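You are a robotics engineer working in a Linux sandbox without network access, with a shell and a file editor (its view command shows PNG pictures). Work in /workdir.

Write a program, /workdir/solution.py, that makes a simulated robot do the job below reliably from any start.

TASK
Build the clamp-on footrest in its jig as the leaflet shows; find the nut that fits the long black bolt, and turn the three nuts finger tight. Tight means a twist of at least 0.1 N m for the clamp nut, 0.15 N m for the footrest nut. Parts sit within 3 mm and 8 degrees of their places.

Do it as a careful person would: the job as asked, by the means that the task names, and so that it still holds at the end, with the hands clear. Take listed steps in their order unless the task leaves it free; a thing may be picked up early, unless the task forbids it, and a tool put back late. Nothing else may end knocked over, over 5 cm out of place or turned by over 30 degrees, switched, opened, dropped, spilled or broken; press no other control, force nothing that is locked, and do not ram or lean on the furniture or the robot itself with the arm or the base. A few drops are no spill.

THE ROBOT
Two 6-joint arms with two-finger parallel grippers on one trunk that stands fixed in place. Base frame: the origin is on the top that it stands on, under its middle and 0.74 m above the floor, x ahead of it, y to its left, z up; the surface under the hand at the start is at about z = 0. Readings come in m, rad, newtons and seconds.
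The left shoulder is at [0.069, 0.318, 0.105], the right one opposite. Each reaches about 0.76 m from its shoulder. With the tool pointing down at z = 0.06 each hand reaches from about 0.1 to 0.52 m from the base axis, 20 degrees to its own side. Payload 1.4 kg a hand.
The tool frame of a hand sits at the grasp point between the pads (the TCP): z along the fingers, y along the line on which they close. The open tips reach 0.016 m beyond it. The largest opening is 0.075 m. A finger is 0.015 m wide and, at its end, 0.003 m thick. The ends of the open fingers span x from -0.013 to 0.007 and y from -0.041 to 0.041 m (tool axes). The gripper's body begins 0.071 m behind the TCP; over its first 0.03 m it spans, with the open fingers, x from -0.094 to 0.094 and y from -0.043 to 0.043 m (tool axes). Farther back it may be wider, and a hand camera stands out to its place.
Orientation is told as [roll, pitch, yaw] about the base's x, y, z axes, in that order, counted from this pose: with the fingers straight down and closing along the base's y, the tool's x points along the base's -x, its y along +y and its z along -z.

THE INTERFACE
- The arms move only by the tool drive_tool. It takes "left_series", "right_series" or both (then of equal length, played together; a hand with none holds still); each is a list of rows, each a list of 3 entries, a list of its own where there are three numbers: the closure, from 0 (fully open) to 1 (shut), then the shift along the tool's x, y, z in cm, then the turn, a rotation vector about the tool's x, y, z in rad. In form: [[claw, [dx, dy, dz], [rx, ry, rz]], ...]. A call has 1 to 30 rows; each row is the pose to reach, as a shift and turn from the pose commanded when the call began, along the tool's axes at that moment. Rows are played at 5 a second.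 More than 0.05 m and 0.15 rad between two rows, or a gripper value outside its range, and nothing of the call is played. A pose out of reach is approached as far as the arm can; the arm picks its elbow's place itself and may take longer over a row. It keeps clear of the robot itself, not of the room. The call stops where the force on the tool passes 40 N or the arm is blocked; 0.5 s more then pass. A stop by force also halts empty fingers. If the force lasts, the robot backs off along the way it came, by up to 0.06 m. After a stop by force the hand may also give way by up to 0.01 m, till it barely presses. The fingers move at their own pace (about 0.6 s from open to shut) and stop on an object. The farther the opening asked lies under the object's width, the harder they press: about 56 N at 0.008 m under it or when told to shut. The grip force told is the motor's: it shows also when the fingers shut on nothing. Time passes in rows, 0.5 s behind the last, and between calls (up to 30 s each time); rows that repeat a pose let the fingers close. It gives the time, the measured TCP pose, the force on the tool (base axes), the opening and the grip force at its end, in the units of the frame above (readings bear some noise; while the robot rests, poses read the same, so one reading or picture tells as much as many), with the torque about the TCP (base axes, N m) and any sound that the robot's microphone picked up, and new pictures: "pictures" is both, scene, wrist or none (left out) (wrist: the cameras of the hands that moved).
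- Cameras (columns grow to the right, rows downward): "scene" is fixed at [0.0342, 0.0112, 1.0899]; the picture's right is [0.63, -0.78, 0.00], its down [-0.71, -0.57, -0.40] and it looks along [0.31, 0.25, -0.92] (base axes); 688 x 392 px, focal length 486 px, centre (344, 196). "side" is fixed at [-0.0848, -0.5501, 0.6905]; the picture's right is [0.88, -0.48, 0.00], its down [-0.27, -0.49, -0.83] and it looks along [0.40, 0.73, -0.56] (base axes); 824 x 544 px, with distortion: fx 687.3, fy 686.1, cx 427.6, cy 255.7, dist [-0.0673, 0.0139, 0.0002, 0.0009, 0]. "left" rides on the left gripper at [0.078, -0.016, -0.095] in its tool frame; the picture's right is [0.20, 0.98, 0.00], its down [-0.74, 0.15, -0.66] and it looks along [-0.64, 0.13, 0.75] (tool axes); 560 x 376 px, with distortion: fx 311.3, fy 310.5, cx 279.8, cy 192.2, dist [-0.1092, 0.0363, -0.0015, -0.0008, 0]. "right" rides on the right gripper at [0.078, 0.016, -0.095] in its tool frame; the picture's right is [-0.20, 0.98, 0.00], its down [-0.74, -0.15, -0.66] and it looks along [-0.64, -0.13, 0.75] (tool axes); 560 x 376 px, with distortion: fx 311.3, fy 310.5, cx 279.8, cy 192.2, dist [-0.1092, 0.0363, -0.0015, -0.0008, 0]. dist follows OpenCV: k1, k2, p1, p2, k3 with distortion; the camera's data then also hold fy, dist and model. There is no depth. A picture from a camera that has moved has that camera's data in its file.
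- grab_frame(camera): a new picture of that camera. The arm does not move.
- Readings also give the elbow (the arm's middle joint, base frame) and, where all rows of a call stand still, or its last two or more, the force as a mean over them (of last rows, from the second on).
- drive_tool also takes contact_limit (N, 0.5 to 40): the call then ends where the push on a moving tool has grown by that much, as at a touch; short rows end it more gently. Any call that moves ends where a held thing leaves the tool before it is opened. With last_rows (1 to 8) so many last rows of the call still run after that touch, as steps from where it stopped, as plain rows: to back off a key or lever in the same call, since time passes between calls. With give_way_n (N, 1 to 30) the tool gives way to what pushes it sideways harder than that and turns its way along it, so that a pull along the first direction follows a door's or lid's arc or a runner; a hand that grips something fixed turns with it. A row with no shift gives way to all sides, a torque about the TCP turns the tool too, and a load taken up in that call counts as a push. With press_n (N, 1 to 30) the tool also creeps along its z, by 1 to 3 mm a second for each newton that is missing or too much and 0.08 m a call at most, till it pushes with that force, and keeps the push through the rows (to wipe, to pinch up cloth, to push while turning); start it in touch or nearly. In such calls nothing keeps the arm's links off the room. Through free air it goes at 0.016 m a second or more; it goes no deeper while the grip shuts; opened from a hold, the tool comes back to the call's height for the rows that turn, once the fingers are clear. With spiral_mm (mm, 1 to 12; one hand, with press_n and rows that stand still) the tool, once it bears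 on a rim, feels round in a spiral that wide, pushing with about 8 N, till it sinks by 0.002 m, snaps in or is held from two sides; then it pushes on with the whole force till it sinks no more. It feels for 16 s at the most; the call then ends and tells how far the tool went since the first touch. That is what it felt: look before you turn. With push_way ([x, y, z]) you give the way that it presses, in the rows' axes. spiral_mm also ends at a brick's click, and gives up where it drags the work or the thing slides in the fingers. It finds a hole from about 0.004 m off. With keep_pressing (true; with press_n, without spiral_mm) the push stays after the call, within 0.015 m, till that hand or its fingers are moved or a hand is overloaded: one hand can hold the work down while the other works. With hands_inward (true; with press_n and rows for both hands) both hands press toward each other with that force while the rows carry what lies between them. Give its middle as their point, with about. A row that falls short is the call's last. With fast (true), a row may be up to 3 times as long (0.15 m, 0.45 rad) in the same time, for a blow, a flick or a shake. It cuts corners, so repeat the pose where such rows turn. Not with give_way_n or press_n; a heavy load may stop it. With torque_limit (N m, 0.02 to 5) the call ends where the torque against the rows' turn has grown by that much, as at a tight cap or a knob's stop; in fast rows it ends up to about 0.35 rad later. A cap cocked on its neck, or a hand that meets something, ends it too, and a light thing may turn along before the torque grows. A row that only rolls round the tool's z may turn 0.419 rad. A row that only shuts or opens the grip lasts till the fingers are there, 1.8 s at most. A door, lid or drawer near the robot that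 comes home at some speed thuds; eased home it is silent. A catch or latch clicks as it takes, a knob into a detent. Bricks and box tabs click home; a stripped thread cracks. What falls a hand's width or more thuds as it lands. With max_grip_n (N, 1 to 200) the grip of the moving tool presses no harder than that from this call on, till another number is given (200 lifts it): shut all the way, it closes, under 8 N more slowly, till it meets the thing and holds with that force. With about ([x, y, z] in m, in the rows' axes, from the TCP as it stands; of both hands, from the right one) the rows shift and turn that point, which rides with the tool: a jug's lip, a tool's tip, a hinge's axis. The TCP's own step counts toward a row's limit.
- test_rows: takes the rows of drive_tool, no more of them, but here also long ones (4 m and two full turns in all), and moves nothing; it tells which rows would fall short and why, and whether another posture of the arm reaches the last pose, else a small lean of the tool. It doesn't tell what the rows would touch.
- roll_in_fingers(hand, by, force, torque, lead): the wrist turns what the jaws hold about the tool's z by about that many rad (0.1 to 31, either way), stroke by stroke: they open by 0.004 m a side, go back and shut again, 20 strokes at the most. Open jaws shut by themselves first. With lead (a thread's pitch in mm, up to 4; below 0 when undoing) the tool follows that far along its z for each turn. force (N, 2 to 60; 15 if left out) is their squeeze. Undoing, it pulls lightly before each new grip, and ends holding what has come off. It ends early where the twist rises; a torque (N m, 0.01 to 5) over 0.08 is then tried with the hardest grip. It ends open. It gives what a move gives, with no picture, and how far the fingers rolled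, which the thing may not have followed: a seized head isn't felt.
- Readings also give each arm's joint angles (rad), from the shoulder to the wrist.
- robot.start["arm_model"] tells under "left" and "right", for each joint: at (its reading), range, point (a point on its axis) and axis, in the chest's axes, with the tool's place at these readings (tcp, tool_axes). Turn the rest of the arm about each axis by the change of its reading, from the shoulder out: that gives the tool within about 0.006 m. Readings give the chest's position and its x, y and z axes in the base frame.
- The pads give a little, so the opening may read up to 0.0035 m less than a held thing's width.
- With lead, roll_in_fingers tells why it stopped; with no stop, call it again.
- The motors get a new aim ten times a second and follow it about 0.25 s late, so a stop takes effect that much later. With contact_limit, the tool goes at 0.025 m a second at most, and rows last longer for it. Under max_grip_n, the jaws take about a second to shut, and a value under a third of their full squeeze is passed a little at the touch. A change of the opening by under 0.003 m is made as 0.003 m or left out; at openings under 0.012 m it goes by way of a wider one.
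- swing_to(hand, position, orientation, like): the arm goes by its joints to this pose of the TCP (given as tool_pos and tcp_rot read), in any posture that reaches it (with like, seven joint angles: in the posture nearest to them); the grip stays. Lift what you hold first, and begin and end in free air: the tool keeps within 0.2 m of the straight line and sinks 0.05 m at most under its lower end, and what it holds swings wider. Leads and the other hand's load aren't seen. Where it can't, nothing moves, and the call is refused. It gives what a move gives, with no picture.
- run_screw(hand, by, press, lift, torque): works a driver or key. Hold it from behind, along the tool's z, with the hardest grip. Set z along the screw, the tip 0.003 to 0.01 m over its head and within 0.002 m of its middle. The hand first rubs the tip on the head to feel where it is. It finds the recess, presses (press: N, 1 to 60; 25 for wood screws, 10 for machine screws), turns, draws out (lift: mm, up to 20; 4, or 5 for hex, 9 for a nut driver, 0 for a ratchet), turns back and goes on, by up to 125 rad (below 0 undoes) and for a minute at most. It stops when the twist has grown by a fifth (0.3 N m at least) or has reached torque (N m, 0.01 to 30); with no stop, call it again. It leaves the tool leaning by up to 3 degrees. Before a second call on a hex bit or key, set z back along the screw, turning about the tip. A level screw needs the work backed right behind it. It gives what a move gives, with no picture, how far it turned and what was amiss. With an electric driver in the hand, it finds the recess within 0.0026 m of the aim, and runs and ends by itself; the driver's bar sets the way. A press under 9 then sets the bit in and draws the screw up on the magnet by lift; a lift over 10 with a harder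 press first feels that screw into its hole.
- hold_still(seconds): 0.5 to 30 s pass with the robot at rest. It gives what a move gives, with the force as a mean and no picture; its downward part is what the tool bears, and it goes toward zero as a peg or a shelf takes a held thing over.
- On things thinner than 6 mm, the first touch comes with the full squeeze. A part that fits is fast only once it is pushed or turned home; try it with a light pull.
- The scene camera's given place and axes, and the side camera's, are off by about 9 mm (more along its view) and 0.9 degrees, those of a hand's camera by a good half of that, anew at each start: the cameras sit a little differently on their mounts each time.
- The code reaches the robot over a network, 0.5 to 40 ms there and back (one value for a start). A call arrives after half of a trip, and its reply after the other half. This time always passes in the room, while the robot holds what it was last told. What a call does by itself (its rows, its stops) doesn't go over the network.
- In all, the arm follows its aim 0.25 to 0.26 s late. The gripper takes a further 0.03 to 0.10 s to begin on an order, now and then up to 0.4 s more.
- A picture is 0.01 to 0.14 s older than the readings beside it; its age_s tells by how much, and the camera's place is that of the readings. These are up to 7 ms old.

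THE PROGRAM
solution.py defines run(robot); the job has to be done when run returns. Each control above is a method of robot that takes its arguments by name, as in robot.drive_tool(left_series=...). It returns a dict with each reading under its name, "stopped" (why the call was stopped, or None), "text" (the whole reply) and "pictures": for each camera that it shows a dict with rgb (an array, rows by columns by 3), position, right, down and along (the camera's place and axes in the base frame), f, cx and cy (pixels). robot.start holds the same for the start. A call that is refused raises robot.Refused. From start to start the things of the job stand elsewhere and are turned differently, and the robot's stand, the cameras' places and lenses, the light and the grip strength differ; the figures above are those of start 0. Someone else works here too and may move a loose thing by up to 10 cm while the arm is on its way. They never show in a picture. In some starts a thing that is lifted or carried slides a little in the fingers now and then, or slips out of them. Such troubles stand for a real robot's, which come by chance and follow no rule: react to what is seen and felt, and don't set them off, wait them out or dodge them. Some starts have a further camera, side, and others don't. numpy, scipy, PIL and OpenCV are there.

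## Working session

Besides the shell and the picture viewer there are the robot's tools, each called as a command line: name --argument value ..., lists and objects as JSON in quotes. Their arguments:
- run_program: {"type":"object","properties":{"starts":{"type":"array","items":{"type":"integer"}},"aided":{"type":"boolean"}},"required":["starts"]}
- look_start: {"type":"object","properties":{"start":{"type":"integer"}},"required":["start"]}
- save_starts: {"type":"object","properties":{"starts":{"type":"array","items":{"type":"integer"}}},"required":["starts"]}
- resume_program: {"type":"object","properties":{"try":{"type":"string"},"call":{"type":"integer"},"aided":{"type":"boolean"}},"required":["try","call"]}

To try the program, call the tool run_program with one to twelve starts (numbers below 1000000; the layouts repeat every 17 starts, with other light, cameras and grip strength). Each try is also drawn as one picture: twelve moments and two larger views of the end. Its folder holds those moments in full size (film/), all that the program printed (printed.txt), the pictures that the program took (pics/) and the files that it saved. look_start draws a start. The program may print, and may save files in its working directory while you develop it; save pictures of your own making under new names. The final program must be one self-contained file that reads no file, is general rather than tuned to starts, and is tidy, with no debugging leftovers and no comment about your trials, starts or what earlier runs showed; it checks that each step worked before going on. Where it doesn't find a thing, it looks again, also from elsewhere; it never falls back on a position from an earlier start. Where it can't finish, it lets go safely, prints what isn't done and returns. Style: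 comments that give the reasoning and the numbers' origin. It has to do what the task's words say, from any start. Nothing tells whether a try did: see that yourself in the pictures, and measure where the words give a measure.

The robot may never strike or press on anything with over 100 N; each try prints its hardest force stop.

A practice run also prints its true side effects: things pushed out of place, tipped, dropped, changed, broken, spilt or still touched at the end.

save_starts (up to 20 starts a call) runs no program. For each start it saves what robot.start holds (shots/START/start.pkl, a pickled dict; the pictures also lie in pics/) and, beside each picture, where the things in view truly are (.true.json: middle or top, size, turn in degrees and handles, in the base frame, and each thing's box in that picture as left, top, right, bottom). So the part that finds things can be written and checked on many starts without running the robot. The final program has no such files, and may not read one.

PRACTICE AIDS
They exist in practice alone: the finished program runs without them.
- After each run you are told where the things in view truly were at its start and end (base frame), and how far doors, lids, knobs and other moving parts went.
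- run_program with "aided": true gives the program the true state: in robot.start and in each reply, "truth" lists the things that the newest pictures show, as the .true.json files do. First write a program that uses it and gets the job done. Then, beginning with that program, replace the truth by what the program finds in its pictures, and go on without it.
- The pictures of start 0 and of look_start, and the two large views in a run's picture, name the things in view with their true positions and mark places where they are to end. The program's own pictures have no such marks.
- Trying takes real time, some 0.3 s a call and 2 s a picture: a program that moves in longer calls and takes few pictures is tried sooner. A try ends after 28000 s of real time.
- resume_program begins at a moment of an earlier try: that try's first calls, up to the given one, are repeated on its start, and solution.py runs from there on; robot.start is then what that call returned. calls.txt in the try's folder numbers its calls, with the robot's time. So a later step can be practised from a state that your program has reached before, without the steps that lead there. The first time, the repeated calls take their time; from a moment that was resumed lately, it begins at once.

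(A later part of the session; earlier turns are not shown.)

```bash
cd /workdir; cat src/d_view.py src/e_hand.py
```

```text
# ---------------------------------------------------------------------------------- pictures

class View:
    """A picture with its camera; T is the camera's pose (x right, y down, z along the view)."""

    def __init__(self, picture):
        self.rgb = np.asarray(picture["rgb"])
        self.focal = np.array([picture["f"], picture.get("fy", picture["f"])])
        self.middle = np.array([picture["cx"], picture["cy"]])
        self.lens = np.array(picture.get("dist", np.zeros(5)), float)
        self.T = pose(picture["position"], Rotation.from_matrix(
            np.transpose([picture["right"], picture["down"], picture["along"]])).as_rotvec())
        self.blind = np.zeros(self.rgb.shape[:2], bool)
        self.screens = []       # shapes that ride with the camera, and their poses in its frame
        # The square root evens out edges in light and shade; two colour channels go with it.
        root = np.sqrt(self.rgb.astype(np.float32) + 8) * 16
        grey = root.mean(2)
        self.image = np.dstack([grey, (root[..., 0] - root[..., 2]) / 2, root[..., 1] - grey])

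    def grain(self):
        """The direction of the edge at each pixel, as a complex number with twice its angle, up to 1 long."""
        smooth = cv2.GaussianBlur(self.image, (0, 0), 0.7)
        slope = (cv2.Sobel(smooth, cv2.CV_32F, 1, 0) + 1j * cv2.Sobel(smooth, cv2.CV_32F, 0, 1)) / 8
        return ((slope ** 2).sum(2) / ((abs(slope) ** 2).sum(2) + 3 ** 2)).astype(np.complex64)

    def pixels(self, points):
        """Where points, given in the camera's frame, appear."""
        xy = points[..., :2] / np.maximum(points[..., 2:], 1e-3)
        x, y = np.moveaxis(np.clip(xy, -1.6, 1.6), -1, 0)
        k1, k2, p1, p2 = self.lens[:4]
        r2 = x * x + y * y
        gain = 1 + k1 * r2 + k2 * r2 * r2
        return np.stack([x * gain + 2 * p1 * x * y + p2 * (r2 + 2 * x * x),
                         y * gain + p1 * (r2 + 2 * y * y) + 2 * p2 * x * y], -1) * self.focal + self.middle

    def project(self, points):
        return self.pixels(apply(inv(self.T), points))

    def on_level(self, pixels, z):
        """Where the rays of these pixels meet the height z."""
        K = np.array([[self.focal[0], 0, self.middle[0]], [0, self.focal[1], self.middle[1]], [0, 0, 1]])
        xy = cv2.undistortPoints(np.array(pixels, float).reshape(-1, 1, 2), K, self.lens).reshape(-1, 2)
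        rays = np.c_[xy, np.ones(len(xy))] @ self.T[:3, :3].T
        return self.T[:3, 3] + rays * ((z - self.T[2, 3]) / np.minimum(rays[:, 2:], -1e-3))

    def read(self, image, pixels):
        u, v = np.moveaxis(np.round(pixels).astype(int), -1, 0)
        return image[v.clip(0, len(image) - 1), u.clip(0, image.shape[1] - 1)]

    def shows(self, pixels):
        inside = ((pixels > 3) & (pixels < np.array(self.blind.shape[::-1]) - 4)).all(-1)
        return inside & ~self.read(self.blind, pixels)

    def silhouette(self, shape, T):
        """The pixels that a shape covers, with T its pose in the camera's frame."""
        mask = np.zeros(self.blind.shape, np.uint8)
        for solid in shape.solids:
            points = apply(T, solid)
            if points[:, 2].max() > 0.01:
                hull = cv2.convexHull(np.round(self.pixels(points) * 8).astype(np.int32))
                cv2.fillConvexPoly(mask, hull, 1, cv2.LINE_8, 3)
        return mask > 0

    def edges(self, shape, T, screens=()):
        """The edge points of a shape that show: on the shape, in the picture, and their normals.

        T and the poses of the screens, which are other things that may hide it, are in the camera's frame.
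        """
        k = shape.seen(inv(T)[:3, 3])
        points = apply(T, shape.points[k])
        pixels = self.pixels(points)
        keep = self.shows(pixels) & (points[:, 2] > 0.02)
        for other, S in [*screens, *self.screens]:
            back = inv(S)
            keep &= ~other.hides(back[:3, 3], apply(back, points), 0.3 * MM)
        k, points, pixels = k[keep], points[keep], pixels[keep]
        along = self.pixels(points + 1e-4 * shape.tangents[k] @ T[:3, :3].T) - pixels
        return shape.points[k], pixels, along[:, ::-1] * (-1, 1) / (norm(along, axis=1, keepdims=True) + 1e-12)

    def slopes(self, pixels, normals, offsets):
        """The picture's slope along the normals at these offsets, which are half a pixel apart."""
        steps = np.arange(offsets[0] - 1, offsets[-1] + 1.01, 0.5)
        profile = 0
        for aside in (-1.2, 0, 1.2):
            at = (pixels + aside * normals[:, ::-1] * (-1, 1))[:, None] + steps[:, None] * normals[:, None]
            profile = profile + cv2.remap(self.image, at.astype(np.float32), None, cv2.INTER_CUBIC,
                                          borderMode=cv2.BORDER_REPLICATE)
        return norm(profile[:, 4:] - profile[:, :-4], axis=2) / 6

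    def match(self, pixels, normals, reach):
        """How far along each normal the likeliest edge lies, and how much to trust it."""
        offsets = np.arange(-reach, reach + 0.01, 0.5)
        slope = self.slopes(pixels, normals, offsets)
        before, at, after = slope[:, :-2], slope[:, 1:-1], slope[:, 2:]
        merit = ((at >= before) & (at > after)) * at / (at + 4) * np.exp(-0.8 * (offsets[1:-1] / reach) ** 2)
        best = np.arange(len(pixels)), merit.argmax(1)
        a, b, c = before[best], at[best], after[best]
        offset = offsets[1:-1][best[1]] + 0.25 * np.clip((a - c) / np.minimum(a - 2 * b + c, -1e-6), -1, 1)
        return offset, (merit.max(1) > 0) * b * b / (b * b + 9)


def fit(sights, place, x, doubt, reaches, mean=None, noise=1.0):
    """Find the numbers x that lay the shapes' edges on the edges in the pictures.

    sights lists (view, shape, screens), and place(x) gives each shape's pose in its camera's frame.
    doubt is the spread of x about the mean beforehand, and noise that of an edge in pixels. Edges
    are sought within each of the reaches in turn. Returns x and the share of edges that were found.
    """
    x = np.array(x, float)
    mean = x.copy() if mean is None else mean
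    weight = np.diag(np.power(doubt, -2.0))
    found = 0
    for reach in reaches:
        poses = place(x)
        change = np.array([place(x + 1e-6 * e) - poses for e in np.eye(len(x))]) / 1e-6
        rows = []
        for i, (view, shape, screens) in enumerate(sights):
            points, pixels, normals = view.edges(shape, poses[i], screens)
            if len(points):
                at = apply(poses[i], points)
                pull = np.stack([((view.pixels(at + 1e-6 * e) - pixels) * normals).sum(1) for e in np.eye(3)], 1)
                J = np.einsum("ma,kma->mk", pull / 1e-6, apply(change[:, i], points))
                rows.append((J, *view.match(pixels, normals, reach)))
        if not rows:
            return x, 0
        J, offset, trust = map(np.concatenate, zip(*rows))
        step = np.zeros(len(x))
        for _ in range(4):      # reweighting leaves out the edges that belong to something else
            w = trust / (1 + (4 * (offset - J @ step) / reach) ** 2) / noise ** 2
            step = np.linalg.solve(J.T @ (J * w[:, None]) + weight, J.T @ (w * offset) + weight @ (mean - x))
        x += step
        found = (trust * (abs(offset - J @ step) < 0.7)).sum() / max(len(trust), 30)
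    return x, found


def locate(thing, views, doubt, reaches=(4, 3, 2, 2), others=(), expected=None):
    """Refine a thing's pose within the doubt (shift and turn along its own axes).

    The doubt counts from the expected pose, if one is given. Returns the pose and the share of its edges found.
    """
    base = thing.T if expected is None else expected
    off = inv(base) @ thing.T
    cameras = inv([view.T for view in views])
    sights = [(view, thing.shape, [(other.shape, C @ other.T) for other in others if other is not thing])
              for view, C in zip(views, cameras)]
    x, found = fit(sights, lambda x: cameras @ moved(base, x), np.r_[off[:3, 3], turn_of(off)],
                   np.maximum(doubt, 1e-6), reaches, np.zeros(6))
    return moved(base, x), found


def measure(views, things, doubts, anchors=(), reaches=(4, 3, 2, 2), held=None, pivots=None):
    """Refine the things' poses together with the cameras', which the anchors pin down.

    Each thing has a doubt: shift and turn along the axes of its pivot, by default its own frame.
    One of them may be held, and so rides with the camera. Returns their poses and the cameras'.
    """
    poses = np.array([thing.T for thing in [*things, *anchors]])
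    pivots = np.array([thing.T for thing in things] if pivots is None else pivots).reshape(-1, 4, 4)
    # A calibrated camera errs by about 1.5 mm and 0.006 rad, counted at what it looks at.
    spots = np.array([view.T for view in views]) @ up(0.16)
    doubt = np.r_[np.tile([1.5 * MM] * 3 + [0.006] * 3, len(views)), np.ravel(doubts)]
    rides = np.array([thing is held for thing in [*things, *anchors]])[:, None, None]

    def unpack(x):
        x = x.reshape(-1, 6)
        moving = moved(pivots, x[len(views):]) @ inv(pivots) @ poses[:len(things)]
        return np.concatenate([moving, poses[len(things):]]), moved(spots, x[:len(views)]) @ up(-0.16)

    def place(x):
        now, cameras = unpack(x)
        return np.where(rides, inv(spots @ up(-0.16))[:, None] @ now, inv(cameras)[:, None] @ now).reshape(-1, 4, 4)

    shapes = [thing.shape for thing in [*things, *anchors]]
    sights = [(view, shape, [(other, T) for k, (other, T) in enumerate(zip(shapes, inv(view.T) @ poses)) if k != i])
              for view in views for i, shape in enumerate(shapes)]
    x, _ = fit(sights, place, np.zeros(len(doubt)), np.maximum(doubt, 1e-6), reaches, noise=2)
    now, cameras = unpack(x)
    return now[:len(things)], cameras


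def scan(thing, views, shifts, turns=(np.eye(4),), others=()):
    """Try the thing at these shifts (base axes) and turns (its own axes).

    Returns the best pose and its score: 1 if the pictures have an edge along all of its edges, 0 by chance.
    """
    best = thing.T, -1
    for turn in turns:
        T, total, count = thing.T @ turn, 0, 0
        centre = apply(T, thing.shape.centre[None])
        for view in views:
            camera = inv(view.T)
            _, pixels, normals = view.edges(thing.shape, camera @ T,
                                            [(other.shape, camera @ other.T) for other in others if other is not thing])
            every = slice(None, None, len(pixels) // 120 + 1)
            at = pixels[every] + (view.project(centre + shifts) - view.project(centre))[:, None]
            agree = (view.read(view.grain, at) * (normals[every] @ (1, -1j)) ** 2).real
            total, count = total + (agree * view.shows(at)).sum(1), count + at.shape[1]
        if count and total.max() / max(count, 40) > best[1]:
            best = pose(shifts[total.argmax()]) @ T, total.max() / max(count, 40)
    return best


def square(half, step, heights=(0,)):
    steps = np.arange(-round(half / step), round(half / step) + 1) * step
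    return grid(steps, steps, heights)


# ---------------------------------------------------------------------------------- the hand

OPEN = 0.075
RAIL_ROW = 338          # below this row of a hand's picture the gripper's rail may show
# Where the hand cameras are meant to sit in the tool frame (the mean of what the robot tells).
MOUNTS = {"left": pose((0.078, -0.0162, -0.095), (-0.5998, -0.4876, 1.303)),
          "right": pose((0.078, 0.0161, -0.095), (-0.5149, -0.6322, 1.6898))}
# What the calibration finds, with its spread beforehand: the offset of each joint's reading, the
# play in each joint, a shift of the whole arm, and the camera's shift and turn on its mount.
OFFSET, PLAY, SHIFT, MOUNT = slice(0, 6), slice(6, 12), slice(12, 15), slice(15, 21)
CALIBRATION_DOUBT = np.r_[0.015, 0.007, 0.01, [0.1] * 3, [0.002] * 6, [0.003] * 3, [0.004] * 3, [0.005] * 3]
# The fingertips are only millimetres from where they are read although they are turned by degrees, so
# the shift is counted at the TCP in this posture, in the middle of the arm's range.
MIDDLE = np.array([0, 0.44, 1.3, 1.41, PI / 2, 0])


def hand_balls():
    """Balls (x, y, z, radius) in the tool frame that cover the +y finger, and the gripper's body.

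    The farther from the fingertips, the more a small turn of the tool tells, and the larger they are.
    """
    finger = []
    for solid in FINGER.solids:
        for t in np.linspace(0, 1, 4):
            layer = solid[:4] + t * (solid[4:] - solid[:4])
            (x0, _, z), (x1, thick, _) = layer.min(0), layer.max(0)
            xs, radius = np.linspace(x0, x1, int((x1 - x0) / (9 * MM)) + 2), 0.05 * (TIP - z)
            finger.append(grid(xs, (radius, thick), [z], [radius]).round(6))
    rail = np.vstack([grid(np.linspace(-94, 8, 10), np.linspace(-43, 43, 8), [-71], [5]),
                      grid(np.linspace(-84, -2, 4), (-33, 0, 33), [-88], [16])])
    motor = grid([-44], [0], [-110, -135], [34])
    camera = np.array([[82, 0, -100, 26], [50, 0, -120, 20], [20, 0, -125, 20]])
    return np.unique(np.vstack(finger), axis=0), np.vstack([rail, motor, camera]) * MM


FINGER_BALLS, BODY_BALLS = hand_balls()


class Hand:
    """One arm with its gripper and camera.

    Joint angles are always the readings' ones; poses are true ones, after calibration.
    """

    def __init__(self, robot, side):
        self.robot, self.side, self.arm = robot, side, Arm(robot.start, side)
        self.calibration = np.zeros(21)
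        self.calibrated = False
        self.table = None           # the table's tones in its camera
        self.held = None            # the Thing in the fingers, with its pose in the tool frame
        self.held_width = 0
        self.opening = OPEN         # as commanded
        self.play = np.zeros(6)     # at which end of its play each joint is
        self.q = np.array(robot.start[side + "_joint angles"])[JOINTS]
        self.aim = None             # the commanded joint angles, None while they are not known
        # A joint trails its command by sag + friction * (way it last moved). Both are tracked, from
        # 0.005 to 0.015 rad of friction at first, and are added to every command.
        self.way = np.zeros(6)
        self.lag = np.c_[np.zeros(6), [0.005, 0.015, 0.015, 0.013, 0.008, 0.007]]
        self.lag_doubt = np.tile(np.diag([0.01, 0.005]) ** 2, (6, 1, 1))
        self.read(robot.start)

    def read(self, reply):
        """Take the joint angles from a reply, refined by the tool's position, which is told more finely."""
        q = np.array(reply[self.side + "_joint angles"])[JOINTS]
        J = self.arm.jacobian(q)[:3]
        miss = np.array(reply[self.side + "_tool_pos"]) - self.arm.forward(q)[:3, 3]
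        q += J.T @ np.linalg.solve(J @ J.T + 0.03 * np.eye(3), miss)
        self.play = np.clip(self.play + (q - self.q) / 0.005, -1, 1)
        self.q, self.width, self.reply = q, reply[self.side + "_width"], reply

    def tool_at(self, q, play=0, calibration=None):
        c = self.calibration if calibration is None else calibration
        return pose(self.shift(c)) @ self.arm.forward(q + c[OFFSET] + c[PLAY] * play)

    def shift(self, calibration=None):
        c = self.calibration if calibration is None else calibration
        read, true = self.arm.forward([MIDDLE, MIDDLE + c[OFFSET]])[:, :3, 3]
        return c[SHIFT] + read - true

    def mount(self, calibration=None):
        c = (self.calibration if calibration is None else calibration)[MOUNT]
        return pose(c[:3]) @ moved(MOUNTS[self.side], np.r_[0, 0, 0, c[3:]])

    @property
    def tool(self):
        return self.tool_at(self.q, self.play)

    @property
    def column(self):
        """Points up the waist."""
        return np.c_[np.tile(self.arm.base, (3, 1)), (0.02, 0.06, 0.1)] + self.shift()

    def solve(self, T):
        c = self.calibration
        return self.arm.inverse(pose(-self.shift()) @ T) - c[OFFSET] - c[PLAY] * self.play

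    def balls(self, q, opening):
        """Balls that cover the gripper, and balls that cover the arm, at a stack of joint angles."""
        finger = FINGER_BALLS + (0, opening / 2, 0, 0)
        gripper = np.vstack([finger, finger * (1, -1, 1, 1), BODY_BALLS])
        gripper[-3:, 1] = MOUNTS[self.side][1, 3] * np.array([1, 0.7, 0.3])
        links = pose(self.shift()) @ self.arm.links(q + self.calibration[OFFSET])
        points = self.arm.points
        arm = [apply(links[:, i], np.linspace(points[i], points[i + 1], n)) for i, n in ((1, 8), (2, 8), (3, 3))]
        return apply(links[:, 5] @ self.arm.tool, gripper[:, :3]), gripper[:, 3], np.concatenate(arm, 1), 0.042

    def look(self):
        view = View(self.robot.grab_frame(camera=self.side)["pictures"][self.side])
        view.hand, view.q, view.play, view.width = self, self.q, self.play, self.width
        return self.place_camera(view)

    def place_camera(self, view):
        """Give a view of this hand its camera's pose, and blind it to the gripper."""
        view.T = self.tool_at(view.q, view.play) @ self.mount()
        blind = np.zeros_like(view.blind)
        blind[RAIL_ROW:] = True
        for s in (-1, 1):
            blind |= view.silhouette(FINGER, inv(self.mount()) @ np.diag([1, s, 1, 1]) @ pose((0, view.width / 2, 0)))
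        # Till the camera's place on its mount is known, the fingers may be 6 mm from where they are thought.
        view.blind = ndimage.binary_dilation(blind, iterations=3 if self.calibrated else 16)
        return view

    def look_close(self):
        """A view in which the fingers hide only what lies behind them."""
        view = self.look()
        view.blind = np.arange(len(view.blind))[:, None] + 0 * view.blind > RAIL_ROW
        view.screens = [(FINGER, inv(self.mount()) @ np.diag([1, s, 1, 1]) @ pose((0, view.width / 2, 0)))
                        for s in (-1, 1)]
        return view

    def find_aim(self):
        """Make the command known, which it is not at the start or after a stop: swing to where the tool is."""
        q = np.clip(self.q, self.arm.limits[:, 0] + 0.02, self.arm.limits[:, 1] - 0.02)
        T = self.arm.forward(q)
        self.read(self.robot.swing_to(hand=self.side, position=T[:3, 3].tolist(), like=np.insert(q, 2, 0).tolist(),
                                      orientation=Rotation.from_matrix((T @ DOWN)[:3, :3]).as_euler("xyz").tolist()))
        self.aim, self.way = q, np.zeros(6)

    def play_rows(self, steps, opening, **options):
        """One call; raises Stopped if the robot ends it early or falls short."""
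        rows = [[float(1 - opening / OPEN), (100 * T[:3, 3]).tolist(), turn_of(T).tolist()] for T in steps]
        reply = self.robot.drive_tool(**{self.side + "_series": rows}, **options)
        self.read(reply)
        self.opening = opening
        if reply["stopped"] or any("out of reach" in key for key in reply):
            self.aim = None
            raise Stopped(f"the {self.side} arm stopped: {reply['stopped'] or 'out of reach'}")

    def grip(self, opening, squeeze=200):
        """Move the fingers alone."""
        self.play_rows([np.eye(4)] * 2, min(opening, OPEN), max_grip_n=squeeze)

    def follow(self, path, opening=None, hold=2, free=True, **options):
        """Move through joint angles, one a row, and rest for some rows. free: nothing is touched."""
        if self.aim is None:
            self.find_aim()
        path = np.atleast_2d(path)
        before, aims = self.q, [self.aim]
        for last, q in zip(np.vstack([before, path]), path):
            self.way = np.clip(self.way + (q - last) / 0.0015, -1, 1)
            aim = np.clip(q + self.lag[:, 0] + self.lag[:, 1] * self.way,
                          self.arm.limits[:, 0] + 0.005, self.arm.limits[:, 1] - 0.005)
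            step = inv(self.arm.forward(aims[-1])) @ self.arm.forward(aim)
            n = int(max(norm(step[:3, 3]) / 0.047, norm(turn_of(step)) / 0.14)) + 1   # a row's limits
            aims += list(np.linspace(aims[-1], aim, n + 1)[1:])
        aims = np.array(aims[1:] + aims[-1:] * hold)
        for first in range(0, len(aims), 30):
            chunk = aims[first:first + 30]
            self.play_rows(inv(self.arm.forward(self.aim)) @ self.arm.forward(chunk),
                           self.opening if opening is None else min(opening, OPEN), **options)
            self.aim = chunk[-1]
        if free:
            self.learn_lag(norm(self.q - before))

    def learn_lag(self, distance):
        """One Kalman step for each joint that is pushing against its friction."""
        self.lag_doubt += np.diag([0.0012 ** 2 + 0.008 ** 2 * distance, 0.0007 ** 2])
        for j in np.flatnonzero(abs(self.way) == 1):
            h, P = np.array([1, self.way[j]]), self.lag_doubt[j]
            gain = P @ h / (h @ P @ h + 0.002 ** 2)
            self.lag[j] += gain * (self.aim[j] - self.q[j] - h @ self.lag[j])
            self.lag_doubt[j] = P - np.outer(gain, h @ P)
        self.lag = np.clip(self.lag, (-0.05, 0), (0.05, 0.04))

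    def line(self, T, step=4 * MM, start=None):
        """Joint angles along the straight line to T."""
        start = self.tool if start is None else start
        off = inv(start) @ T
        x = np.r_[off[:3, 3], turn_of(off)]
        n = int(max(norm(x[:3]) / step, norm(x[3:]) / (10 * step))) + 1
        return self.solve(moved(start, np.outer(np.arange(1, n + 1) / n, x)))

    def glide(self, T, step=4 * MM, **options):
        """Go straight to T, by so much a row."""
        path = self.line(T, step)
        if self.arm.room(path).min() < -0.01:
            raise Trouble("a straight move is out of reach")
        self.follow(path, **options)

    def rise(self, height):
        """Go straight up by this height, or as far as the joints allow."""
        path = self.line(up(height) @ self.tool)
        path = path[np.cumprod(self.arm.room(path) > min(0.01, self.arm.room(self.q) - 0.01)).astype(bool)]
        if len(path):
            self.follow(path)

    def settle(self, T, within=0.5 * MM, point=(0, 0, 0), tries=5, **options):
        """Bring the tool to T, till a point that rides on it is there within so much."""
        for _ in range(tries):
            miss = apply(T, np.atleast_2d(point)) - apply(self.tool, np.atleast_2d(point))
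            if norm(miss * (1, 1, 0.5), axis=1).max() < within:
                return
            self.glide(T, **options)
```

```bash
cd /workdir; cat src/f_plan.py src/g_calib.py
```

```text
# ---------------------------------------------------------------------------------- keeping clear

WAIST = Shape([cylinder(42, 0, 150, n=12)])


class Bench:
    """What stands on the table, and the ways round it."""

    def __init__(self, hands):
        self.hands = hands
        self.things = []
        # The camera's pole with its foot, and the arms' mounting plates.
        self.fixed = [Thing("pole", pose(), Shape([cylinder(50, 0, 70, n=12), cylinder(24, 70, 900, n=12)]))]
        self.fixed += [Thing("plate", pose((*hand.arm.base, 0)), Shape([box(-37, 37, -100, 100, 0, 6)]))
                       for hand in hands]
        # Till the leaflets have been seen, a row of them is assumed as near as they can stand.
        self.leaflets = [Thing("leaflet", pose((0.39, y, 0))) for y in (-0.63, -0.21, 0.21, 0.63)]
        self.floor = 0.125      # travel above this height, which clears the long bolt while that is loose

    def clearance(self, hand, q, opening=None, held=None, skip=(), floor=0.0):
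        """How far the arm, gripper and held thing keep from everything else, up to 2 cm.

        q is a stack of joint angles, and floor a height, or one for each.
        """
        q = np.atleast_2d(q)
        out = np.full(len(q), -1.0)
        ok = hand.arm.room(q) > -0.01
        if not ok.any():
            return out
        gripper, radii, arm, thick = hand.balls(q[ok], hand.width if opening is None else opening)
        tool = hand.tool_at(q[ok])
        # The robot stops by itself where its fingers, taken as wide open, come this near to its waist
        # or upper arm. For the rest of the gripper these are the links' true sizes.
        wide, n = hand.balls(q[ok], OPEN)[0], 2 * len(FINGER_BALLS)
        gap = np.full(len(arm), 0.02)
        for a, b, finger, body in ((*hand.column[[0, -1], None], 0.054, 0.046), (arm[:, 0], arm[:, 7], 0.047, 0.028)):
            off, axis = wide - a[:, None], (b - a)[:, None]
            along = np.clip((off * axis).sum(2, keepdims=True) / (axis ** 2).sum(2, keepdims=True), 0, 1)
            apart = norm(off - along * axis, axis=2)
            gap = np.minimum(gap, np.minimum(apart[:, :n].min(1) - finger, (apart - radii)[:, n:].min(1) - body))
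        if held:
            load = apply(tool @ held.T, held.shape.points[::max(1, len(held.shape.points) // 150)])
            gripper, radii = np.concatenate([gripper, load], 1), np.r_[radii, np.zeros(load.shape[1])]
            gap = np.minimum(gap, np.where(load[..., 2] < 0.16, norm(load[..., :2] - hand.arm.base, axis=2), 1).min(1) - 0.045)
        gap = np.minimum(gap, (gripper[..., 2] - radii).min(1) - np.broadcast_to(floor, len(q))[ok])
        gap = np.minimum(gap, arm[:, 3:, 2].min(1) - thick - min(np.max(floor), 0.11))
        points = np.concatenate([gripper, arm], 1)
        radii = np.r_[radii, np.full(arm.shape[1], thick)]
        other = self.hands[hand is self.hands[0]]
        theirs, _, their_arm, _ = other.balls(other.q[None], other.width)
        theirs = np.vstack([theirs[0, ::40], their_arm[0], other.column])
        gap = np.minimum(gap, norm(points[:, ::-12, None] - theirs, axis=-1).min((1, 2)) - 0.1)
        # Only postures whose gripper or arm comes near a thing are looked at closely.
        hull = np.concatenate([apply(tool, np.array([[0, 0, -0.04]])), arm], 1)
        for thing in self.fixed + self.leaflets + self.things:
            back = inv(thing.T)
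            rough = thing.shape.distance(apply(back, hull.reshape(-1, 3)), 0.16).reshape(len(hull), -1)
            near = (rough[:, 0] < 0.16) | (rough.min(1) < thick + 0.02)
            if near.any() and thing not in skip:
                local = apply(back, points[near].reshape(-1, 3))
                big = np.tile(radii > 0.0051, near.sum())
                distance = np.empty(len(local))
                distance[big] = thing.shape.distance(local[big], 0.02 + thick)
                distance[~big] = thing.shape.distance(local[~big], 0.025)
                gap[near] = np.minimum(gap[near], (distance.reshape(near.sum(), -1) - radii).min(1))
        out[ok] = gap
        return out

    def robot_in(self, view):
        """The pixels of a hand's picture that show the arms, their plates or the pole."""
        camera = inv(view.T)
        mask = np.any([view.silhouette(thing.shape, camera @ thing.T) for thing in self.fixed], 0).astype(np.uint8)
        for hand in self.hands:
            _, _, arm, thick = hand.balls((view.q if view.hand is hand else hand.q)[None], OPEN)
            for ball in apply(camera, np.vstack([hand.column, arm[0, :12]])):
                if ball[2] > 0.05 and abs(ball[:2]).max() < 1.4 * ball[2]:
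                    cv2.circle(mask, np.round(view.pixels(ball)).astype(int), int(view.focal[0] * thick / ball[2]), 1, -1)
        return mask > 0

    def lowest(self, hand, q):
        gripper, radii, _, _ = hand.balls(q, hand.width)
        low = (gripper[..., 2] - radii).min(1)
        if hand.held:
            low = np.minimum(low, apply(hand.tool_at(q) @ hand.held.T, hand.held.shape.corners)[..., 2].min(1))
        return low

    def route(self, hand, goal):
        """Joint angles to pass on a free way to the goal.

        Low things that have no model, and parts that someone has moved, are cleared by a floor
        that rises from both ends of the way.
        """
        ends = np.array([hand.q, goal])
        places, lows = hand.tool_at(ends)[:, :3, 3], self.lowest(hand, ends)
        needs = np.minimum(self.clearance(hand, ends, held=hand.held) - 0.001, 0.012)

        def free(a, b):
            q = np.linspace(a, b, int(self.length(hand, a, b) / 0.015) + 3)
            away = hand.tool_at(q)[:, None, :3, 3] - places
            floor = np.minimum((lows - 0.015 + 0.7 * norm(away[..., :2], axis=2)).min(1), self.floor - 0.012)
            need = np.minimum((needs + 0.1 * norm(away, axis=2)).min(1), 0.012)
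            return all((self.clearance(hand, q[k::3], held=hand.held, floor=np.maximum(floor[k::3], 0))
                        >= need[k::3]).all() for k in range(3))

        if free(*ends):
            return [goal]
        # Ways by a pose over each end: raised, drawn in, and pitched outward where the wrist is at its limit.
        random = np.random.default_rng(0)
        vias = [[q] for q in ends]
        for attempt in range(60):
            for i, q in enumerate(ends):
                T = hand.tool_at(q)
                out = np.r_[T[:2, 3] - hand.arm.base, 0]
                wild = 0 if attempt < 8 else 1
                height = 0.02 * (attempt + 1) if attempt < 8 else random.uniform(0.02, 0.2)
                for pitch in np.arange(0, 1.3, 0.1) + wild * random.uniform(0, 0.3):
                    draw = 0.1 * pitch * (norm(out) > 0.42) + wild * random.normal(0, 0.15)
                    V = pose(turn=np.cross(out, (0, 0, pitch)) / norm(out)) @ T
                    V[:3, 3] = T[:3, 3] + (0, 0, height) - draw * out
                    via = hand.solve(V)
                    if hand.arm.room(via) > 0.03:
                        via[4:] += wild * random.uniform() * ((PI / 2, 0) - via[4:])
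                        if free(q, via):
                            for other in vias[1 - i][::-1][:3]:
                                if free(via, other):
                                    return [via, other, goal] if i == 0 else [other, via, goal]
                            vias[i].append(via)
                        break
        raise Trouble("no free way")

    @staticmethod
    def length(hand, a, b):
        """About how far the gripper's farthest part goes between two postures."""
        T = hand.tool_at(np.linspace(a, b, 5))
        steps = inv(T[:-1]) @ T[1:]
        return (norm(steps[:, :3, 3], axis=1) + 0.12 * norm(turn_of(steps), axis=1)).sum()

    def travel(self, hand, goal, hold=4, opening=None):
        """Go to these joint angles through free air. Each leg eases in and out, so no corner is cut."""
        path, at = [], hand.q
        for via in self.route(hand, goal):
            if norm(via - at) > 1e-6:
                n = int(max(self.length(hand, at, via) / (0.022 if hand.held else 0.03), abs(via - at).max() / 0.1)) + 2
                t = np.arange(1, n + 1) / n
                path += list(at + np.outer(t - 0.6 * np.sin(2 * PI * t) / (2 * PI), via - at))
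                at = via
        hand.follow(path or [goal], hold=hold, opening=opening)

    def viewpoints(self, hand, point, distances, floor, pitches=np.arange(-0.9, 0.7, 0.2), rolls=(0,)):
        """Postures from which the camera sees a point well above the fingers, and the cameras' poses."""
        yaw, pitch, roll, distance = grid(np.arange(-PI, PI, 0.3), pitches, rolls, distances).T
        tool = about("z", yaw) @ about("y", pitch) @ about("x", roll) @ DOWN
        ray = (tool @ hand.mount())[:, :3, :3] @ (0, -0.25, 0.968)
        eye = point - ray * distance[:, None]
        tool[:, :3, 3] = eye - tool[:, :3, :3] @ hand.mount()[:3, 3]
        q = hand.solve(tool)
        keep = np.flatnonzero((hand.arm.room(q) > 0.06) & (tool[:, 2, 3] > floor + TIP) & (ray[:, 2] < -0.55))
        return q[keep], (tool @ hand.mount())[keep]

    def first_clear(self, hand, q, floor, margin=0.012):
        """The index of the first of these postures that is clear of everything, or None."""
        for first in range(0, len(q), 20):
            clear = self.clearance(hand, q[first:first + 20], held=hand.held, floor=floor - margin) >= margin
            if clear.any():
                return first + int(clear.argmax())
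        return None

    def postures_to_see(self, hand, point, count, floor):
        """A few near postures from which a point shows from well different sides."""
        q, cameras = self.viewpoints(hand, point, (0.16, 0.19, 0.22, 0.26, 0.31, 0.37), floor, rolls=(-0.4, 0, 0.4))
        rays = cameras[:, :3, 3] - point
        distance = norm(rays, axis=1)
        rays /= distance[:, None]
        cost = 10 * distance
        posts = [Thing("waist", pose((*other.arm.base, 0)), WAIST) for other in self.hands]
        for thing in self.fixed + self.leaflets + self.things + posts:
            back = inv(thing.T)
            if thing.shape.distance(apply(back, point[None]), 1)[0] > 0.012:
                cost += 3 * thing.shape.hides(apply(back, point[None])[0], apply(back, cameras[:, :3, 3]), 0.01)
        chosen, at = [], hand.q
        while len(chosen) < count:
            order = np.argsort(cost + 0.3 * norm(q - at, axis=1))[:400]
            first = self.first_clear(hand, q[order], floor)
            if first is None:
                break
            at = q[order[first]]
            chosen.append(at)
            cost += 3 * np.exp(-(norm(rays - rays[order[first]], axis=1) / 0.5) ** 2)
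        return np.array(chosen)


# ---------------------------------------------------------------------------------- calibration

def blue(rgb):
    """The jig's blue: its share of blue over red is about 0.25, and the table's about -0.3."""
    rgb = cv2.blur(rgb, (3, 3)).astype(float)
    return (rgb[..., 2] - rgb[..., 0]) / (rgb[..., 2] + rgb[..., 0] + 10) > 0.06


def jig_guesses(views):
    """Places on the table where a patch of the plate's size is blue and its surroundings are not."""
    xs, ys = np.arange(0, 0.62, 0.005), np.arange(-0.75, 0.8, 0.005)
    cells = grid(xs, ys, [0.015])
    count = total = 0
    for view in views:
        pixels = view.project(cells)
        count = count + view.shows(pixels)
        total = total + view.shows(pixels) * view.read(blue(view.rgb), pixels)
    share = (total / np.maximum(count, 1)).reshape(len(xs), len(ys))
    score = 2 * ndimage.uniform_filter(share, 25, mode="constant") - 1.5 * ndimage.uniform_filter(share, 41)
    score = ndimage.gaussian_filter(score, 1)
    peaks = np.argwhere((score == ndimage.maximum_filter(score, 31)) & (score > 0.25))
    return [pose((xs[i], ys[j], 0)) for i, j in sorted(peaks, key=lambda p: -score[tuple(p)])[:3]]


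def tour(hand, q):
    """An order of these postures that always goes to the nearest one next."""
    left, order, at = list(range(len(q))), [], hand.q
    while left:
        order.append(min(left, key=lambda i: norm((q[i] - at) * (2, 1, 1, 1, 1, 1))))
        left.remove(order[-1])
        at = q[order[-1]]
    return order


def views_from(bench, hand, postures):
    views = []
    for i in tour(hand, postures):
        try:
            bench.travel(hand, postures[i], hold=5)
            views.append(hand.look())
        except Trouble as trouble:
            print("a view is left out:", trouble)
    return views


def jig_views(bench, hand, jig, count):
    """Pictures of the jig from postures that differ as much as they can."""
    q, _ = bench.viewpoints(hand, jig[:3, 3] + (0, 0, 0.02), (0.2, 0.25, 0.3, 0.35), bench.floor,
                            rolls=np.arange(-0.6, 0.61, 0.2))
    q = q[bench.clearance(hand, q, floor=bench.floor - 0.01) > 0.015]
    if len(q) < count:
        raise Trouble("the jig cannot be seen from enough sides")
    spread = q * (1, 1, 1, 1, 1.3, 0.6)
    chosen = [norm(spread - spread.mean(0), axis=1).argmin()]
    while len(chosen) < count:
        chosen.append(norm(spread[:, None] - spread[chosen], axis=2).min(1).argmax())
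    return views_from(bench, hand, q[chosen])


def calibrate(hand, views, jig, jig_known):
    """Fit the hand's calibration, and the jig's pose unless it is known, to pictures of the jig."""
    q, play = np.array([view.q for view in views]), np.array([view.play for view in views])

    def place(x):
        cameras = hand.tool_at(q, play, x[:21]) @ hand.mount(x[:21])
        return inv(cameras) @ moved(jig, np.r_[x[21:23], 0, 0, 0, x[23]])

    doubt = np.r_[CALIBRATION_DOUBT, [1e-6] * 3 if jig_known else (0.015, 0.015, 0.3)]
    x = np.r_[hand.calibration, 0, 0, 0]
    if not hand.calibrated:
        # At first the jig shows up to 50 pixels from where it is expected, too far to match edges.
        # So the middles of the blue patches are matched first, and the jig's turn by their overlap.
        patches = []
        for view, T in zip(views, place(x)):
            labels, n = ndimage.label(blue(view.rgb) & ~view.blind)
            near = ndimage.binary_dilation(view.silhouette(JIG, T), iterations=25)
            patches.append(ndimage.binary_fill_holes(labels == 1 + np.bincount(labels[near], minlength=n + 2)[1:].argmax()))
        middle = np.array([[0, 0, 0.015]])
        for step in range(7):
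            if step in (2, 4) and not jig_known:
                def overlap(yaw):
                    masks = [view.silhouette(JIG, T) & ~view.blind for view, T in zip(views, place(np.r_[x[:23], yaw]))]
                    return sum((a & b).sum() / max((a | b).sum(), 1) for a, b in zip(masks, patches))
                best = max(x[23] + (np.arange(-PI, PI, PI / 18) if step == 2 else np.arange(-0.12, 0.13, 0.03)), key=overlap)
                jig, x[23] = jig @ about("z", best), 0
                x[21:23] = about("z", -best)[:2, :2] @ x[21:23]
            masks = [view.silhouette(JIG, T) & ~view.blind for view, T in zip(views, place(x))]
            good = np.array([min(a.sum(), b.sum()) > 1500 for a, b in zip(masks, patches)])
            if good.sum() < 4:
                raise Trouble("no jig here")
            miss = np.array([np.subtract(ndimage.center_of_mass(b), ndimage.center_of_mass(a))[::-1]
                             for a, b, ok in zip(masks, patches, good) if ok]).ravel()
            at = np.array([views[0].pixels(apply(place(x + 1e-6 * e), middle))[good].ravel()
                           for e in np.vstack([np.zeros(24), np.eye(24)])])
            J = (at[1:] - at[0]).T / 1e-6
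            w = 1 / (1 + (miss / (60 if step < 2 else 8)) ** 2) / 4 ** 2
            x += np.linalg.solve(J.T @ (J * w[:, None]) + np.diag(doubt ** -2), J.T @ (w * miss) - x / doubt ** 2)
    # Edges of one picture err together by about 0.3 pixels, so each of some hundreds counts as 5 pixels.
    sights = [(view, JIG, ()) for view in views]
    x, _ = fit(sights, place, x, doubt, (10, 8, 6, 5, 4, 3), np.zeros(24), noise=5)
    # Now the fingers are near enough to be matched too. They tie the camera to the tool.
    hand.calibration, hand.calibrated = x[:21], True
    bare = [copy.copy(hand.place_camera(view)) for view in views if view.width > OPEN - 0.001]
    for view in bare:
        view.blind = np.arange(len(view.blind))[:, None] + 0 * view.blind > RAIL_ROW
    x, _ = fit(sights + [(view, OPEN_FINGERS, ()) for view in bare],
               lambda x: np.concatenate([place(x), [inv(hand.mount(x[:21]))] * len(bare)]),
               x, doubt, (10, 8, 6, 4, 3, 2, 2), np.zeros(24), noise=5)
    found = fit(sights, place, x, np.full(24, 1e-9), (2,))[1]
    if found < 0.35:
        hand.calibration, hand.calibrated = np.zeros(21), False
        raise Trouble("the jig's edges do not fit")
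    hand.calibration = x[:21]
    for view in views:
        hand.place_camera(view)
    return moved(jig, np.r_[x[21:23], 0, 0, 0, x[23]]), found


def survey(bench, hand, centre, radius, seen):
    """Look over the table round a centre, till it all has been seen well from two sides, as far as it can be."""
    cells = grid(np.arange(-0.03, 0.56, 0.025), np.arange(-0.7, 0.76, 0.025), [0.005])
    cells = cells[norm(cells[:, :2] - centre[:2], axis=1) < radius]
    random = np.random.default_rng(len(seen))
    q = random.uniform(np.maximum(hand.arm.limits[:, 0] + 0.06, (-1.8, -0.8, 0.8, 0.2, 0.7, -3)),
                       np.minimum(hand.arm.limits[:, 1] - 0.06, (1.8, 0.8, 2.4, 3, 2.45, 3)), (30000, 6))
    tools = hand.tool_at(q)
    keep = (tools[:, 2, 3] > bench.floor + 0.02) & (tools[:, 2, 3] < 0.25) & ((tools @ hand.mount())[:, 2, 2] < -0.45)
    q = q[keep & (tools[:, 0, 3] > 0.05) & (abs(tools[:, 1, 3]) < 0.65)][:900]
    q = q[bench.clearance(hand, q, floor=bench.floor - 0.01) > 0.015]

    def quality(camera):
        """About the pixels per millimetre on each cell, up to 1.2."""
        eye, local = camera[:3, 3], apply(inv(camera), cells)
        rays = cells - eye
        length = norm(rays, axis=1)
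        hidden = ~seen[0].shows(seen[0].pixels(local)) | (local[:, 2] < 0)
        for post in [(0, 0)] + [other.arm.base for other in bench.hands]:
            t = np.clip(rays[:, :2] @ (post - eye[:2]) / (rays[:, :2] ** 2).sum(1), 0, 1)
            hidden |= norm(eye[:2] + t[:, None] * rays[:, :2] - post, axis=1) < 0.045
        return np.minimum(0.31 / length * np.sqrt(eye[2] / length), 1.2) * ~hidden

    best = np.sort([np.zeros(len(cells))] * 2 + [quality(view.T) for view in seen], axis=0)[-2:]
    options = np.array([quality(camera) for camera in hand.tool_at(q) @ hand.mount()])
    chosen = []
    while len(chosen) < 16:
        gain = (np.maximum(options - best[1], 0) + 0.6 * np.maximum(np.minimum(options, best[1]) - best[0], 0)).sum(1)
        gain[chosen] = 0
        if gain.max() < 5:
            break
        chosen.append(gain.argmax())
        best = np.sort([*best, options[chosen[-1]]], axis=0)[-2:]
    return views_from(bench, hand, q[chosen])
```

```bash
cd /workdir; cat src/h_find.py src/i_grip.py
```

```text
# ---------------------------------------------------------------------------------- finding parts

DARK, GREY, RED, BRASS, PAPER, BARE = range(6)
SILVER_NUTS = ("footrest nut", "oversize nut", "undersize nut")
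# For each kind: its colour, and the turn about its z after which it looks the same (0: any).
LOOKS = {"bolt": (DARK, PI / 3), "U-bolt": (GREY, PI), "tube": (RED, PI), "saddle": (GREY, PI),
         "bracket": (DARK, 2 * PI), "rubber": (DARK, 0), "washer": (GREY, 0), "clamp nut": (BRASS, PI / 3),
         "leaflet": (PAPER, 2 * PI), **{kind: (GREY, PI / 3) for kind in SILVER_NUTS}}
ON_TABLE = {"tube": 0.014}
REST = {"tube": 0.014, "U-bolt": 0.003, "bracket": 0.006}       # the heights of origins that are off the table
PROPPED = {"bracket": (-6, -3, 0, 4), "washer": (0, 5, 10)}     # these may lie aslant on a block: heights to try
BLOCKS = {"bracket": "rest", "washer": "puck"}


def ramp(value, none, full):
    return np.clip((value - none) / (full - none), 0, 1)


def tones(rgb):
    """Logarithms of brightness, of red over blue and of red over green: light only adds to them."""
    log = np.log(cv2.GaussianBlur(rgb, (0, 0), 0.8).astype(np.float32) + 4)
    return np.dstack([log.mean(2), log[..., 0] - log[..., 2], log[..., 0] - log[..., 1]])


def table_tone(views, jig):
    """The tones of the mat round the jig, in this camera and this light."""
    around = apply(jig, np.vstack([ring(r, 0, n=40) for r in (105, 125)]) * MM)
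    pixels = [view.project(around) for view in views]
    return np.median(np.vstack([view.read(tones(view.rgb), at[view.shows(at)]) for view, at in zip(views, pixels)]), 0)


def colours(view):
    """How much each pixel looks like each colour, from 0 to 1.

    Against the table, red over blue is -0.4 on grey, black and white things, -0.95 on the jig and
    +0.15 on brass; brightness is -0.4 to -1.4 on black, -0.3 to 0.4 on steel and 0.6 on paper;
    red over green is +1 on the tube. Brass differs so little that it is told by its contrasts.
    """
    light, warm, red = np.moveaxis(tones(view.rgb) - view.hand.table.astype(np.float32), 2, 0)
    table = (abs(warm) < 0.12) & ~view.blind
    light = light - (np.median(light[table]) if table.mean() > 0.05 else 0)
    neutral = ramp(warm, -0.1, -0.25) * ramp(warm, -0.8, -0.6)
    black = np.maximum(ramp(light, -0.15, -0.45) * ramp(warm, -0.03, -0.18), ramp(light, -0.6, -0.9))
    busy = np.sqrt(cv2.GaussianBlur((light - cv2.GaussianBlur(light, (0, 0), 3)) ** 2, (0, 0), 1.5))
    return np.dstack([black * ramp(warm, -0.8, -0.6), neutral * ramp(light, -0.8, -0.45), ramp(red, 0.3, 0.55),
                      ramp(busy, 0.03, 0.1) * ramp(warm, -0.15, 0) * ramp(red, 0.15, 0.06),
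                      neutral * ramp(light, 0, 0.3),
                      ramp(abs(warm), 0.2, 0.12) * ramp(busy, 0.035, 0.02)]).astype(np.float32)


class Chart:
    """The colours of the space over the table, at a few heights, averaged over some views.

    A point inside a thing has the thing's colour from every side, and a point beside it has not.
    """
    STEP = 2.5 * MM
    LEVELS = np.array([2, 6, 12, 24, 45, 65, 95]) * MM

    def __init__(self, bench, views, centre, half):
        self.views = views
        n = 4 * int(half / self.STEP / 2)
        self.corner = centre[:2] - (n - 1) / 2 * self.STEP
        coarse = (np.arange(n // 4) * 4 + 1.5) * self.STEP
        points = grid(self.LEVELS, self.corner[0] + coarse, self.corner[1] + coarse)[:, [1, 2, 0]]
        total = np.zeros((len(self.LEVELS), n, n, 7), np.float32)
        for view in views:
            robot = bench.robot_in(view)
            image = np.dstack([colours(view) * ~robot[..., None], np.where(robot, 0.15, 1)])
            image = (image * ~view.blind[..., None]).astype(np.float32)
            local = apply(inv(view.T), points).reshape(len(self.LEVELS), n // 4, n // 4, 3)
            for level, at in zip(total, local):
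                pixels = cv2.resize(view.pixels(at).astype(np.float32), (n, n))
                weight = cv2.resize(((at[..., 2] > 0.03) / (0.04 + (at ** 2).sum(2))).astype(np.float32), (n, n))
                for part in (slice(0, 4), slice(4, 7)):
                    level[..., part] += cv2.remap(np.ascontiguousarray(image[..., part]), pixels, None,
                                                  cv2.INTER_LINEAR) * weight[..., None]
        self.shares = total[..., :6] / (total[..., 6:] + 0.5)

    def place(self, cell):
        return np.r_[self.corner + np.multiply(cell, self.STEP), 0]

    def at(self, points, colour, level=0):
        cells = np.round((points[..., :2] - self.corner) / self.STEP).astype(int)
        inside = ((cells >= 0) & (cells < self.shares.shape[1])).all(-1)
        cells = cells.clip(0, self.shares.shape[1] - 1)
        return inside * self.shares[level, cells[..., 0], cells[..., 1], colour]

    def bare(self):
        """Points of the table, 2 cm apart, with nothing within 3 cm."""
        clear = ndimage.minimum_filter(ndimage.uniform_filter(self.shares[0, ..., BARE], 5), 21, mode="constant") > 0.5
        return self.corner + np.argwhere(clear[::8, ::8]) * 8 * self.STEP

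    def peaks(self, kind, rest, yaws, count, known=()):
        """Poses (the rest pose, turned and shifted) at which the kind's colour fills its shape and no more.

        They lie where bare table is near, and outside of the known things.
        """
        shape, colour = SHAPES[kind], LOOKS[kind][0]
        margin = 0.02 if kind == "leaflet" else 0.007
        reach = int((norm(apply(rest, shape.corners)[:, :2], axis=1).max() + margin) / self.STEP) + 1
        steps = np.arange(-reach, reach + 1) * self.STEP
        points = grid(self.LEVELS, steps, steps)[:, [1, 2, 0]]
        distance = shape.distance(apply(inv(rest), points), 2 * margin).reshape(-1, len(steps), len(steps))
        inside = distance < 0.5 * MM
        beside = (distance > 0.35 * margin) & (distance < margin)
        if kind == "leaflet":       # only its front counts; behind it is the wall
            front = (points[:, 0] < 0.05).reshape(distance.shape) & (self.LEVELS < 0.03)[:, None, None]
            inside, beside = inside & front, beside & front
        beside &= inside.any((1, 2), keepdims=True)
        kernels = (inside / inside.sum() - beside / beside.sum()).astype(np.float32)
        scores = []
        for yaw in yaws:
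            turn = cv2.getRotationMatrix2D((reach, reach), np.degrees(yaw), 1)
            scores.append(sum(cv2.filter2D(np.ascontiguousarray(level[..., colour]), -1,
                                           cv2.warpAffine(kernel, turn, kernel.shape), borderType=cv2.BORDER_CONSTANT)
                              for level, kernel in zip(self.shares, kernels) if kernel.any()))
        score, turn = np.max(scores, 0), np.argmax(scores, 0)
        score *= ndimage.uniform_filter(self.shares[0, ..., BARE], 33) > 0.12
        cells = np.argwhere((score == ndimage.maximum_filter(score, 61 if kind == "leaflet" else 9)) & (score > 0.1))
        found = []
        for cell in sorted(map(tuple, cells), key=lambda cell: -score[cell]):
            thing = Thing(kind, pose(self.place(cell)) @ about("z", yaws[turn[cell]]) @ rest)
            foot = thing.centre[None] * (1, 1, 0) + (0, 0, 0.003)
            if all(other.shape.distance(apply(inv(other.T), foot), 0.01) > 0.002 for other in known):
                found.append((thing, score[cell]))
            if len(found) == count:
                break
        return found

    def best_views(self, thing, count=5):
        """The nearest views that show the thing."""
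        def share(view):
            local = apply(inv(view.T) @ thing.T, thing.shape.points[::5])
            return (view.shows(view.pixels(local)) & (local[:, 2] > 0.03)).mean() ** 2 / norm(local.mean(0))
        shares = [share(view) for view in self.views]
        return [self.views[i] for i in np.argsort(shares)[::-1][:count] if shares[i] > 0.3 * max(shares) > 0]


def refine(thing, views, span, others=()):
    """Fit a thing that rests within a span of its pose. Returns its score."""
    period = LOOKS[thing.kind][1]
    yaws = np.arange(0, PI / 3, PI / 12) if 0 < period < 2 else np.arange(-0.1, 0.11, 0.05) if period else [0]
    if thing.kind == "bracket":
        yaws = np.r_[yaws, yaws + PI]
    level = pose(turn=turn_of(thing.T))
    propped = thing.kind in PROPPED
    thing.T, score = scan(thing, views, square(span, 1 * MM, np.array(PROPPED.get(thing.kind, [0])) * MM),
                          inv(level) @ about("z", yaws) @ level, others)
    if score > 0.12:
        thing.T, _ = (locate(thing, views, [0.003] * 3 + [0.3, 0.3, 0.05], (5, 4, 3, 3, 2, 2), others) if propped else
                      locate(thing, views, [0.002, 0.002, 0.001, 0, 0, 0.1], (2, 2), others))
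    # The views disagree by a millimetre or two, which is as much as the nuts differ; so each gets its own shift.
    return np.mean([scan(thing, [view], square(2.5 * MM, 0.5 * MM), others=others)[1] for view in views] or 0)


def find(chart, kinds, known):
    """The likeliest thing of each of these kinds, as far as there is one. Each place goes to what fits it best."""
    candidates = []
    for kind in set(kinds):
        yaws = [0] if LOOKS[kind][1] < 2 else np.arange(0, PI, PI / 16)
        for thing, colour in chart.peaks(kind, up(REST.get(kind, 0)), yaws, 10, known):
            thing.score = refine(thing, chart.best_views(thing, 4), 6 * MM) + 0.5 * colour
            candidates.append(thing)
    found, wanted = [], list(kinds)
    for thing in sorted(candidates, key=lambda thing: -thing.score):
        if thing.kind in wanted and not any(overlap(thing, other) for other in found):
            wanted.remove(thing.kind)
            found.append(thing)
    return found


def overlap(a, b):
    return any(p.shape.distance(apply(inv(p.T) @ q.T, q.shape.points[::7]), 0.01).min() < -1 * MM
               for p, q in ((a, b), (b, a))) or norm((a.centre - b.centre)[:2]) < 0.008


# ---------------------------------------------------------------------------------- grips

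# For each kind: the grips' places along its x, turns about its z (at 0 the fingers close along its y)
# and widths; the heights of the fingertips over its origin; and how much of the pads lies on it.
GRIPS = {
    "bolt": ([(0, yaw, 12) for yaw in (0, 15, 30, 45)], (45, 60, 75, 88), 12),
    "U-bolt": ([(0, 90, 46)], (36, 44), 12),
    "tube": ([(x, 0, 28) for x in (-28, -22, 22, 28)], (-6,), 11),
    "saddle": ([(-19, 0, 22.2), (19, 0, 22.2), (0, 0, 22.2), (0, 90, 58.2)], (3, 6), 10),
    "bracket": ([(x, yaw, 30) for x in range(-44, 29, 9) for yaw in (0, 180)], (-3, 0.5), 6),
    "rubber": ([(0, 0, 34)], (20, 32, 45, 56), 12),
    "washer": ([(0, 0, 32)], (0.3,), 3),
    "clamp nut": ([(0, 0, 12.9)], (3,), 8),
    "footrest nut": ([(0, 0, 19)], (3.5,), 10),
}
PAD = np.array([(x, 0, z) for z in np.arange(-10, 14.51, 0.25) for x in np.arange(-30, 6.31, 0.35)]) * MM
PAD = PAD[FINGER.distance(PAD, 0.01) < 1e-6]
SQUEEZE = {"rubber": 25}        # in newtons, where it is not to be the hardest
GAP = 5 * MM            # between each open finger and the part


@functools.cache
def grips(kind):
    """The tool's poses in the part's frame, the widths and the costs of all grips on a kind.

    A grip may lean about the line on which the fingers close: the wrist cannot hold the tool
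    upright high over the table, and the gripper has to keep clear of the long bolt.
    """
    places, heights, band = GRIPS[kind]
    found = []
    for pitch in np.arange(-1.2, 1.21, 0.1):
        leaning = about("y", pitch) @ DOWN
        pad = apply(leaning, PAD)
        lowest = pad[:, 2].min()
        middle = pad[pad[:, 2] < lowest + band * MM, 0].mean()
        for (x, yaw, width), height in itertools.product(places, heights):
            T = pose((x * MM, 0, height * MM)) @ about("z", np.radians(yaw)) @ pose((-middle, 0, -lowest)) @ leaning
            # Far from its middle, a part's weight twists it in the fingers.
            found.append((T, width * MM, (pitch + 0.1) ** 2 + (x / 80) ** 2 + 0.3 * (0 < height < 1)))
    return [np.array(column) for column in zip(*found)]


def twins(kind):
    """The turns about its z that leave a part as it is."""
    return about("z", np.arange(0, 2 * PI - 0.01, LOOKS[kind][1] or PI / 12))


def raised(poses, heights):
    """For each pose, the way straight up from it."""
    return up(heights) @ poses[:, None]


def plan_grip(bench, hand, choices, ends, spurned=()):
    """The best of these grips for a part that has to go along one of the ways given for each end of its trip.

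    Each end is a stack of ways, and each way a stack of the part's poses, from where it rests.
    spurned lists poses of the tool that have failed. Returns the cost, the grip's pose and width,
    and which way to take at each end; or None.
    """
    T, widths, costs = choices
    paths, rough = [], []
    for ways in ends:
        tools = ways[:, None] @ T[:, None]
        paths.append(hand.solve(tools))
        room = hand.arm.room(paths[-1]).min(2)
        rough.append(np.where(room > 0.03, 2 * ramp(room, 0.25, 0) ** 2, np.inf))
        for failed in spurned:
            off = inv(failed) @ tools[:, :, 0]
            rough[-1] += 2 * np.exp(-(norm(off[..., :3, 3], axis=-1) / 0.012) ** 2 - (3 - np.trace(off[..., :3, :3], 0, -2, -1)) / 0.15)
    bounds = costs + sum(cost.min(0) for cost in rough)
    best = None
    for j in np.argsort(bounds):
        if bounds[j] >= (best[0] - 0.05 if best else np.inf):
            break
        total, chosen = costs[j], []
        for q, cost in zip(paths, rough):
            ways = np.flatnonzero(np.isfinite(cost[:, j]))
            gap = bench.clearance(hand, q[ways, j].reshape(-1, 6), widths[j] + 2 * GAP).reshape(len(ways), -1)
            # Where the part rests, the fingertips are meant to be close to what it rests on.
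            least = gap[:, 1:].min(1)
            cost = np.where((gap[:, 0] > 0) & (least > 1.5 * MM), cost[ways, j] + 3 * ramp(least, 4.5 * MM, 0) ** 2, np.inf)
            total += cost.min()
            chosen.append(ways[cost.argmin()])
            if total == np.inf:
                break
        if total < (best[0] if best else np.inf):
            best = total, T[j], widths[j], chosen
    return best
```

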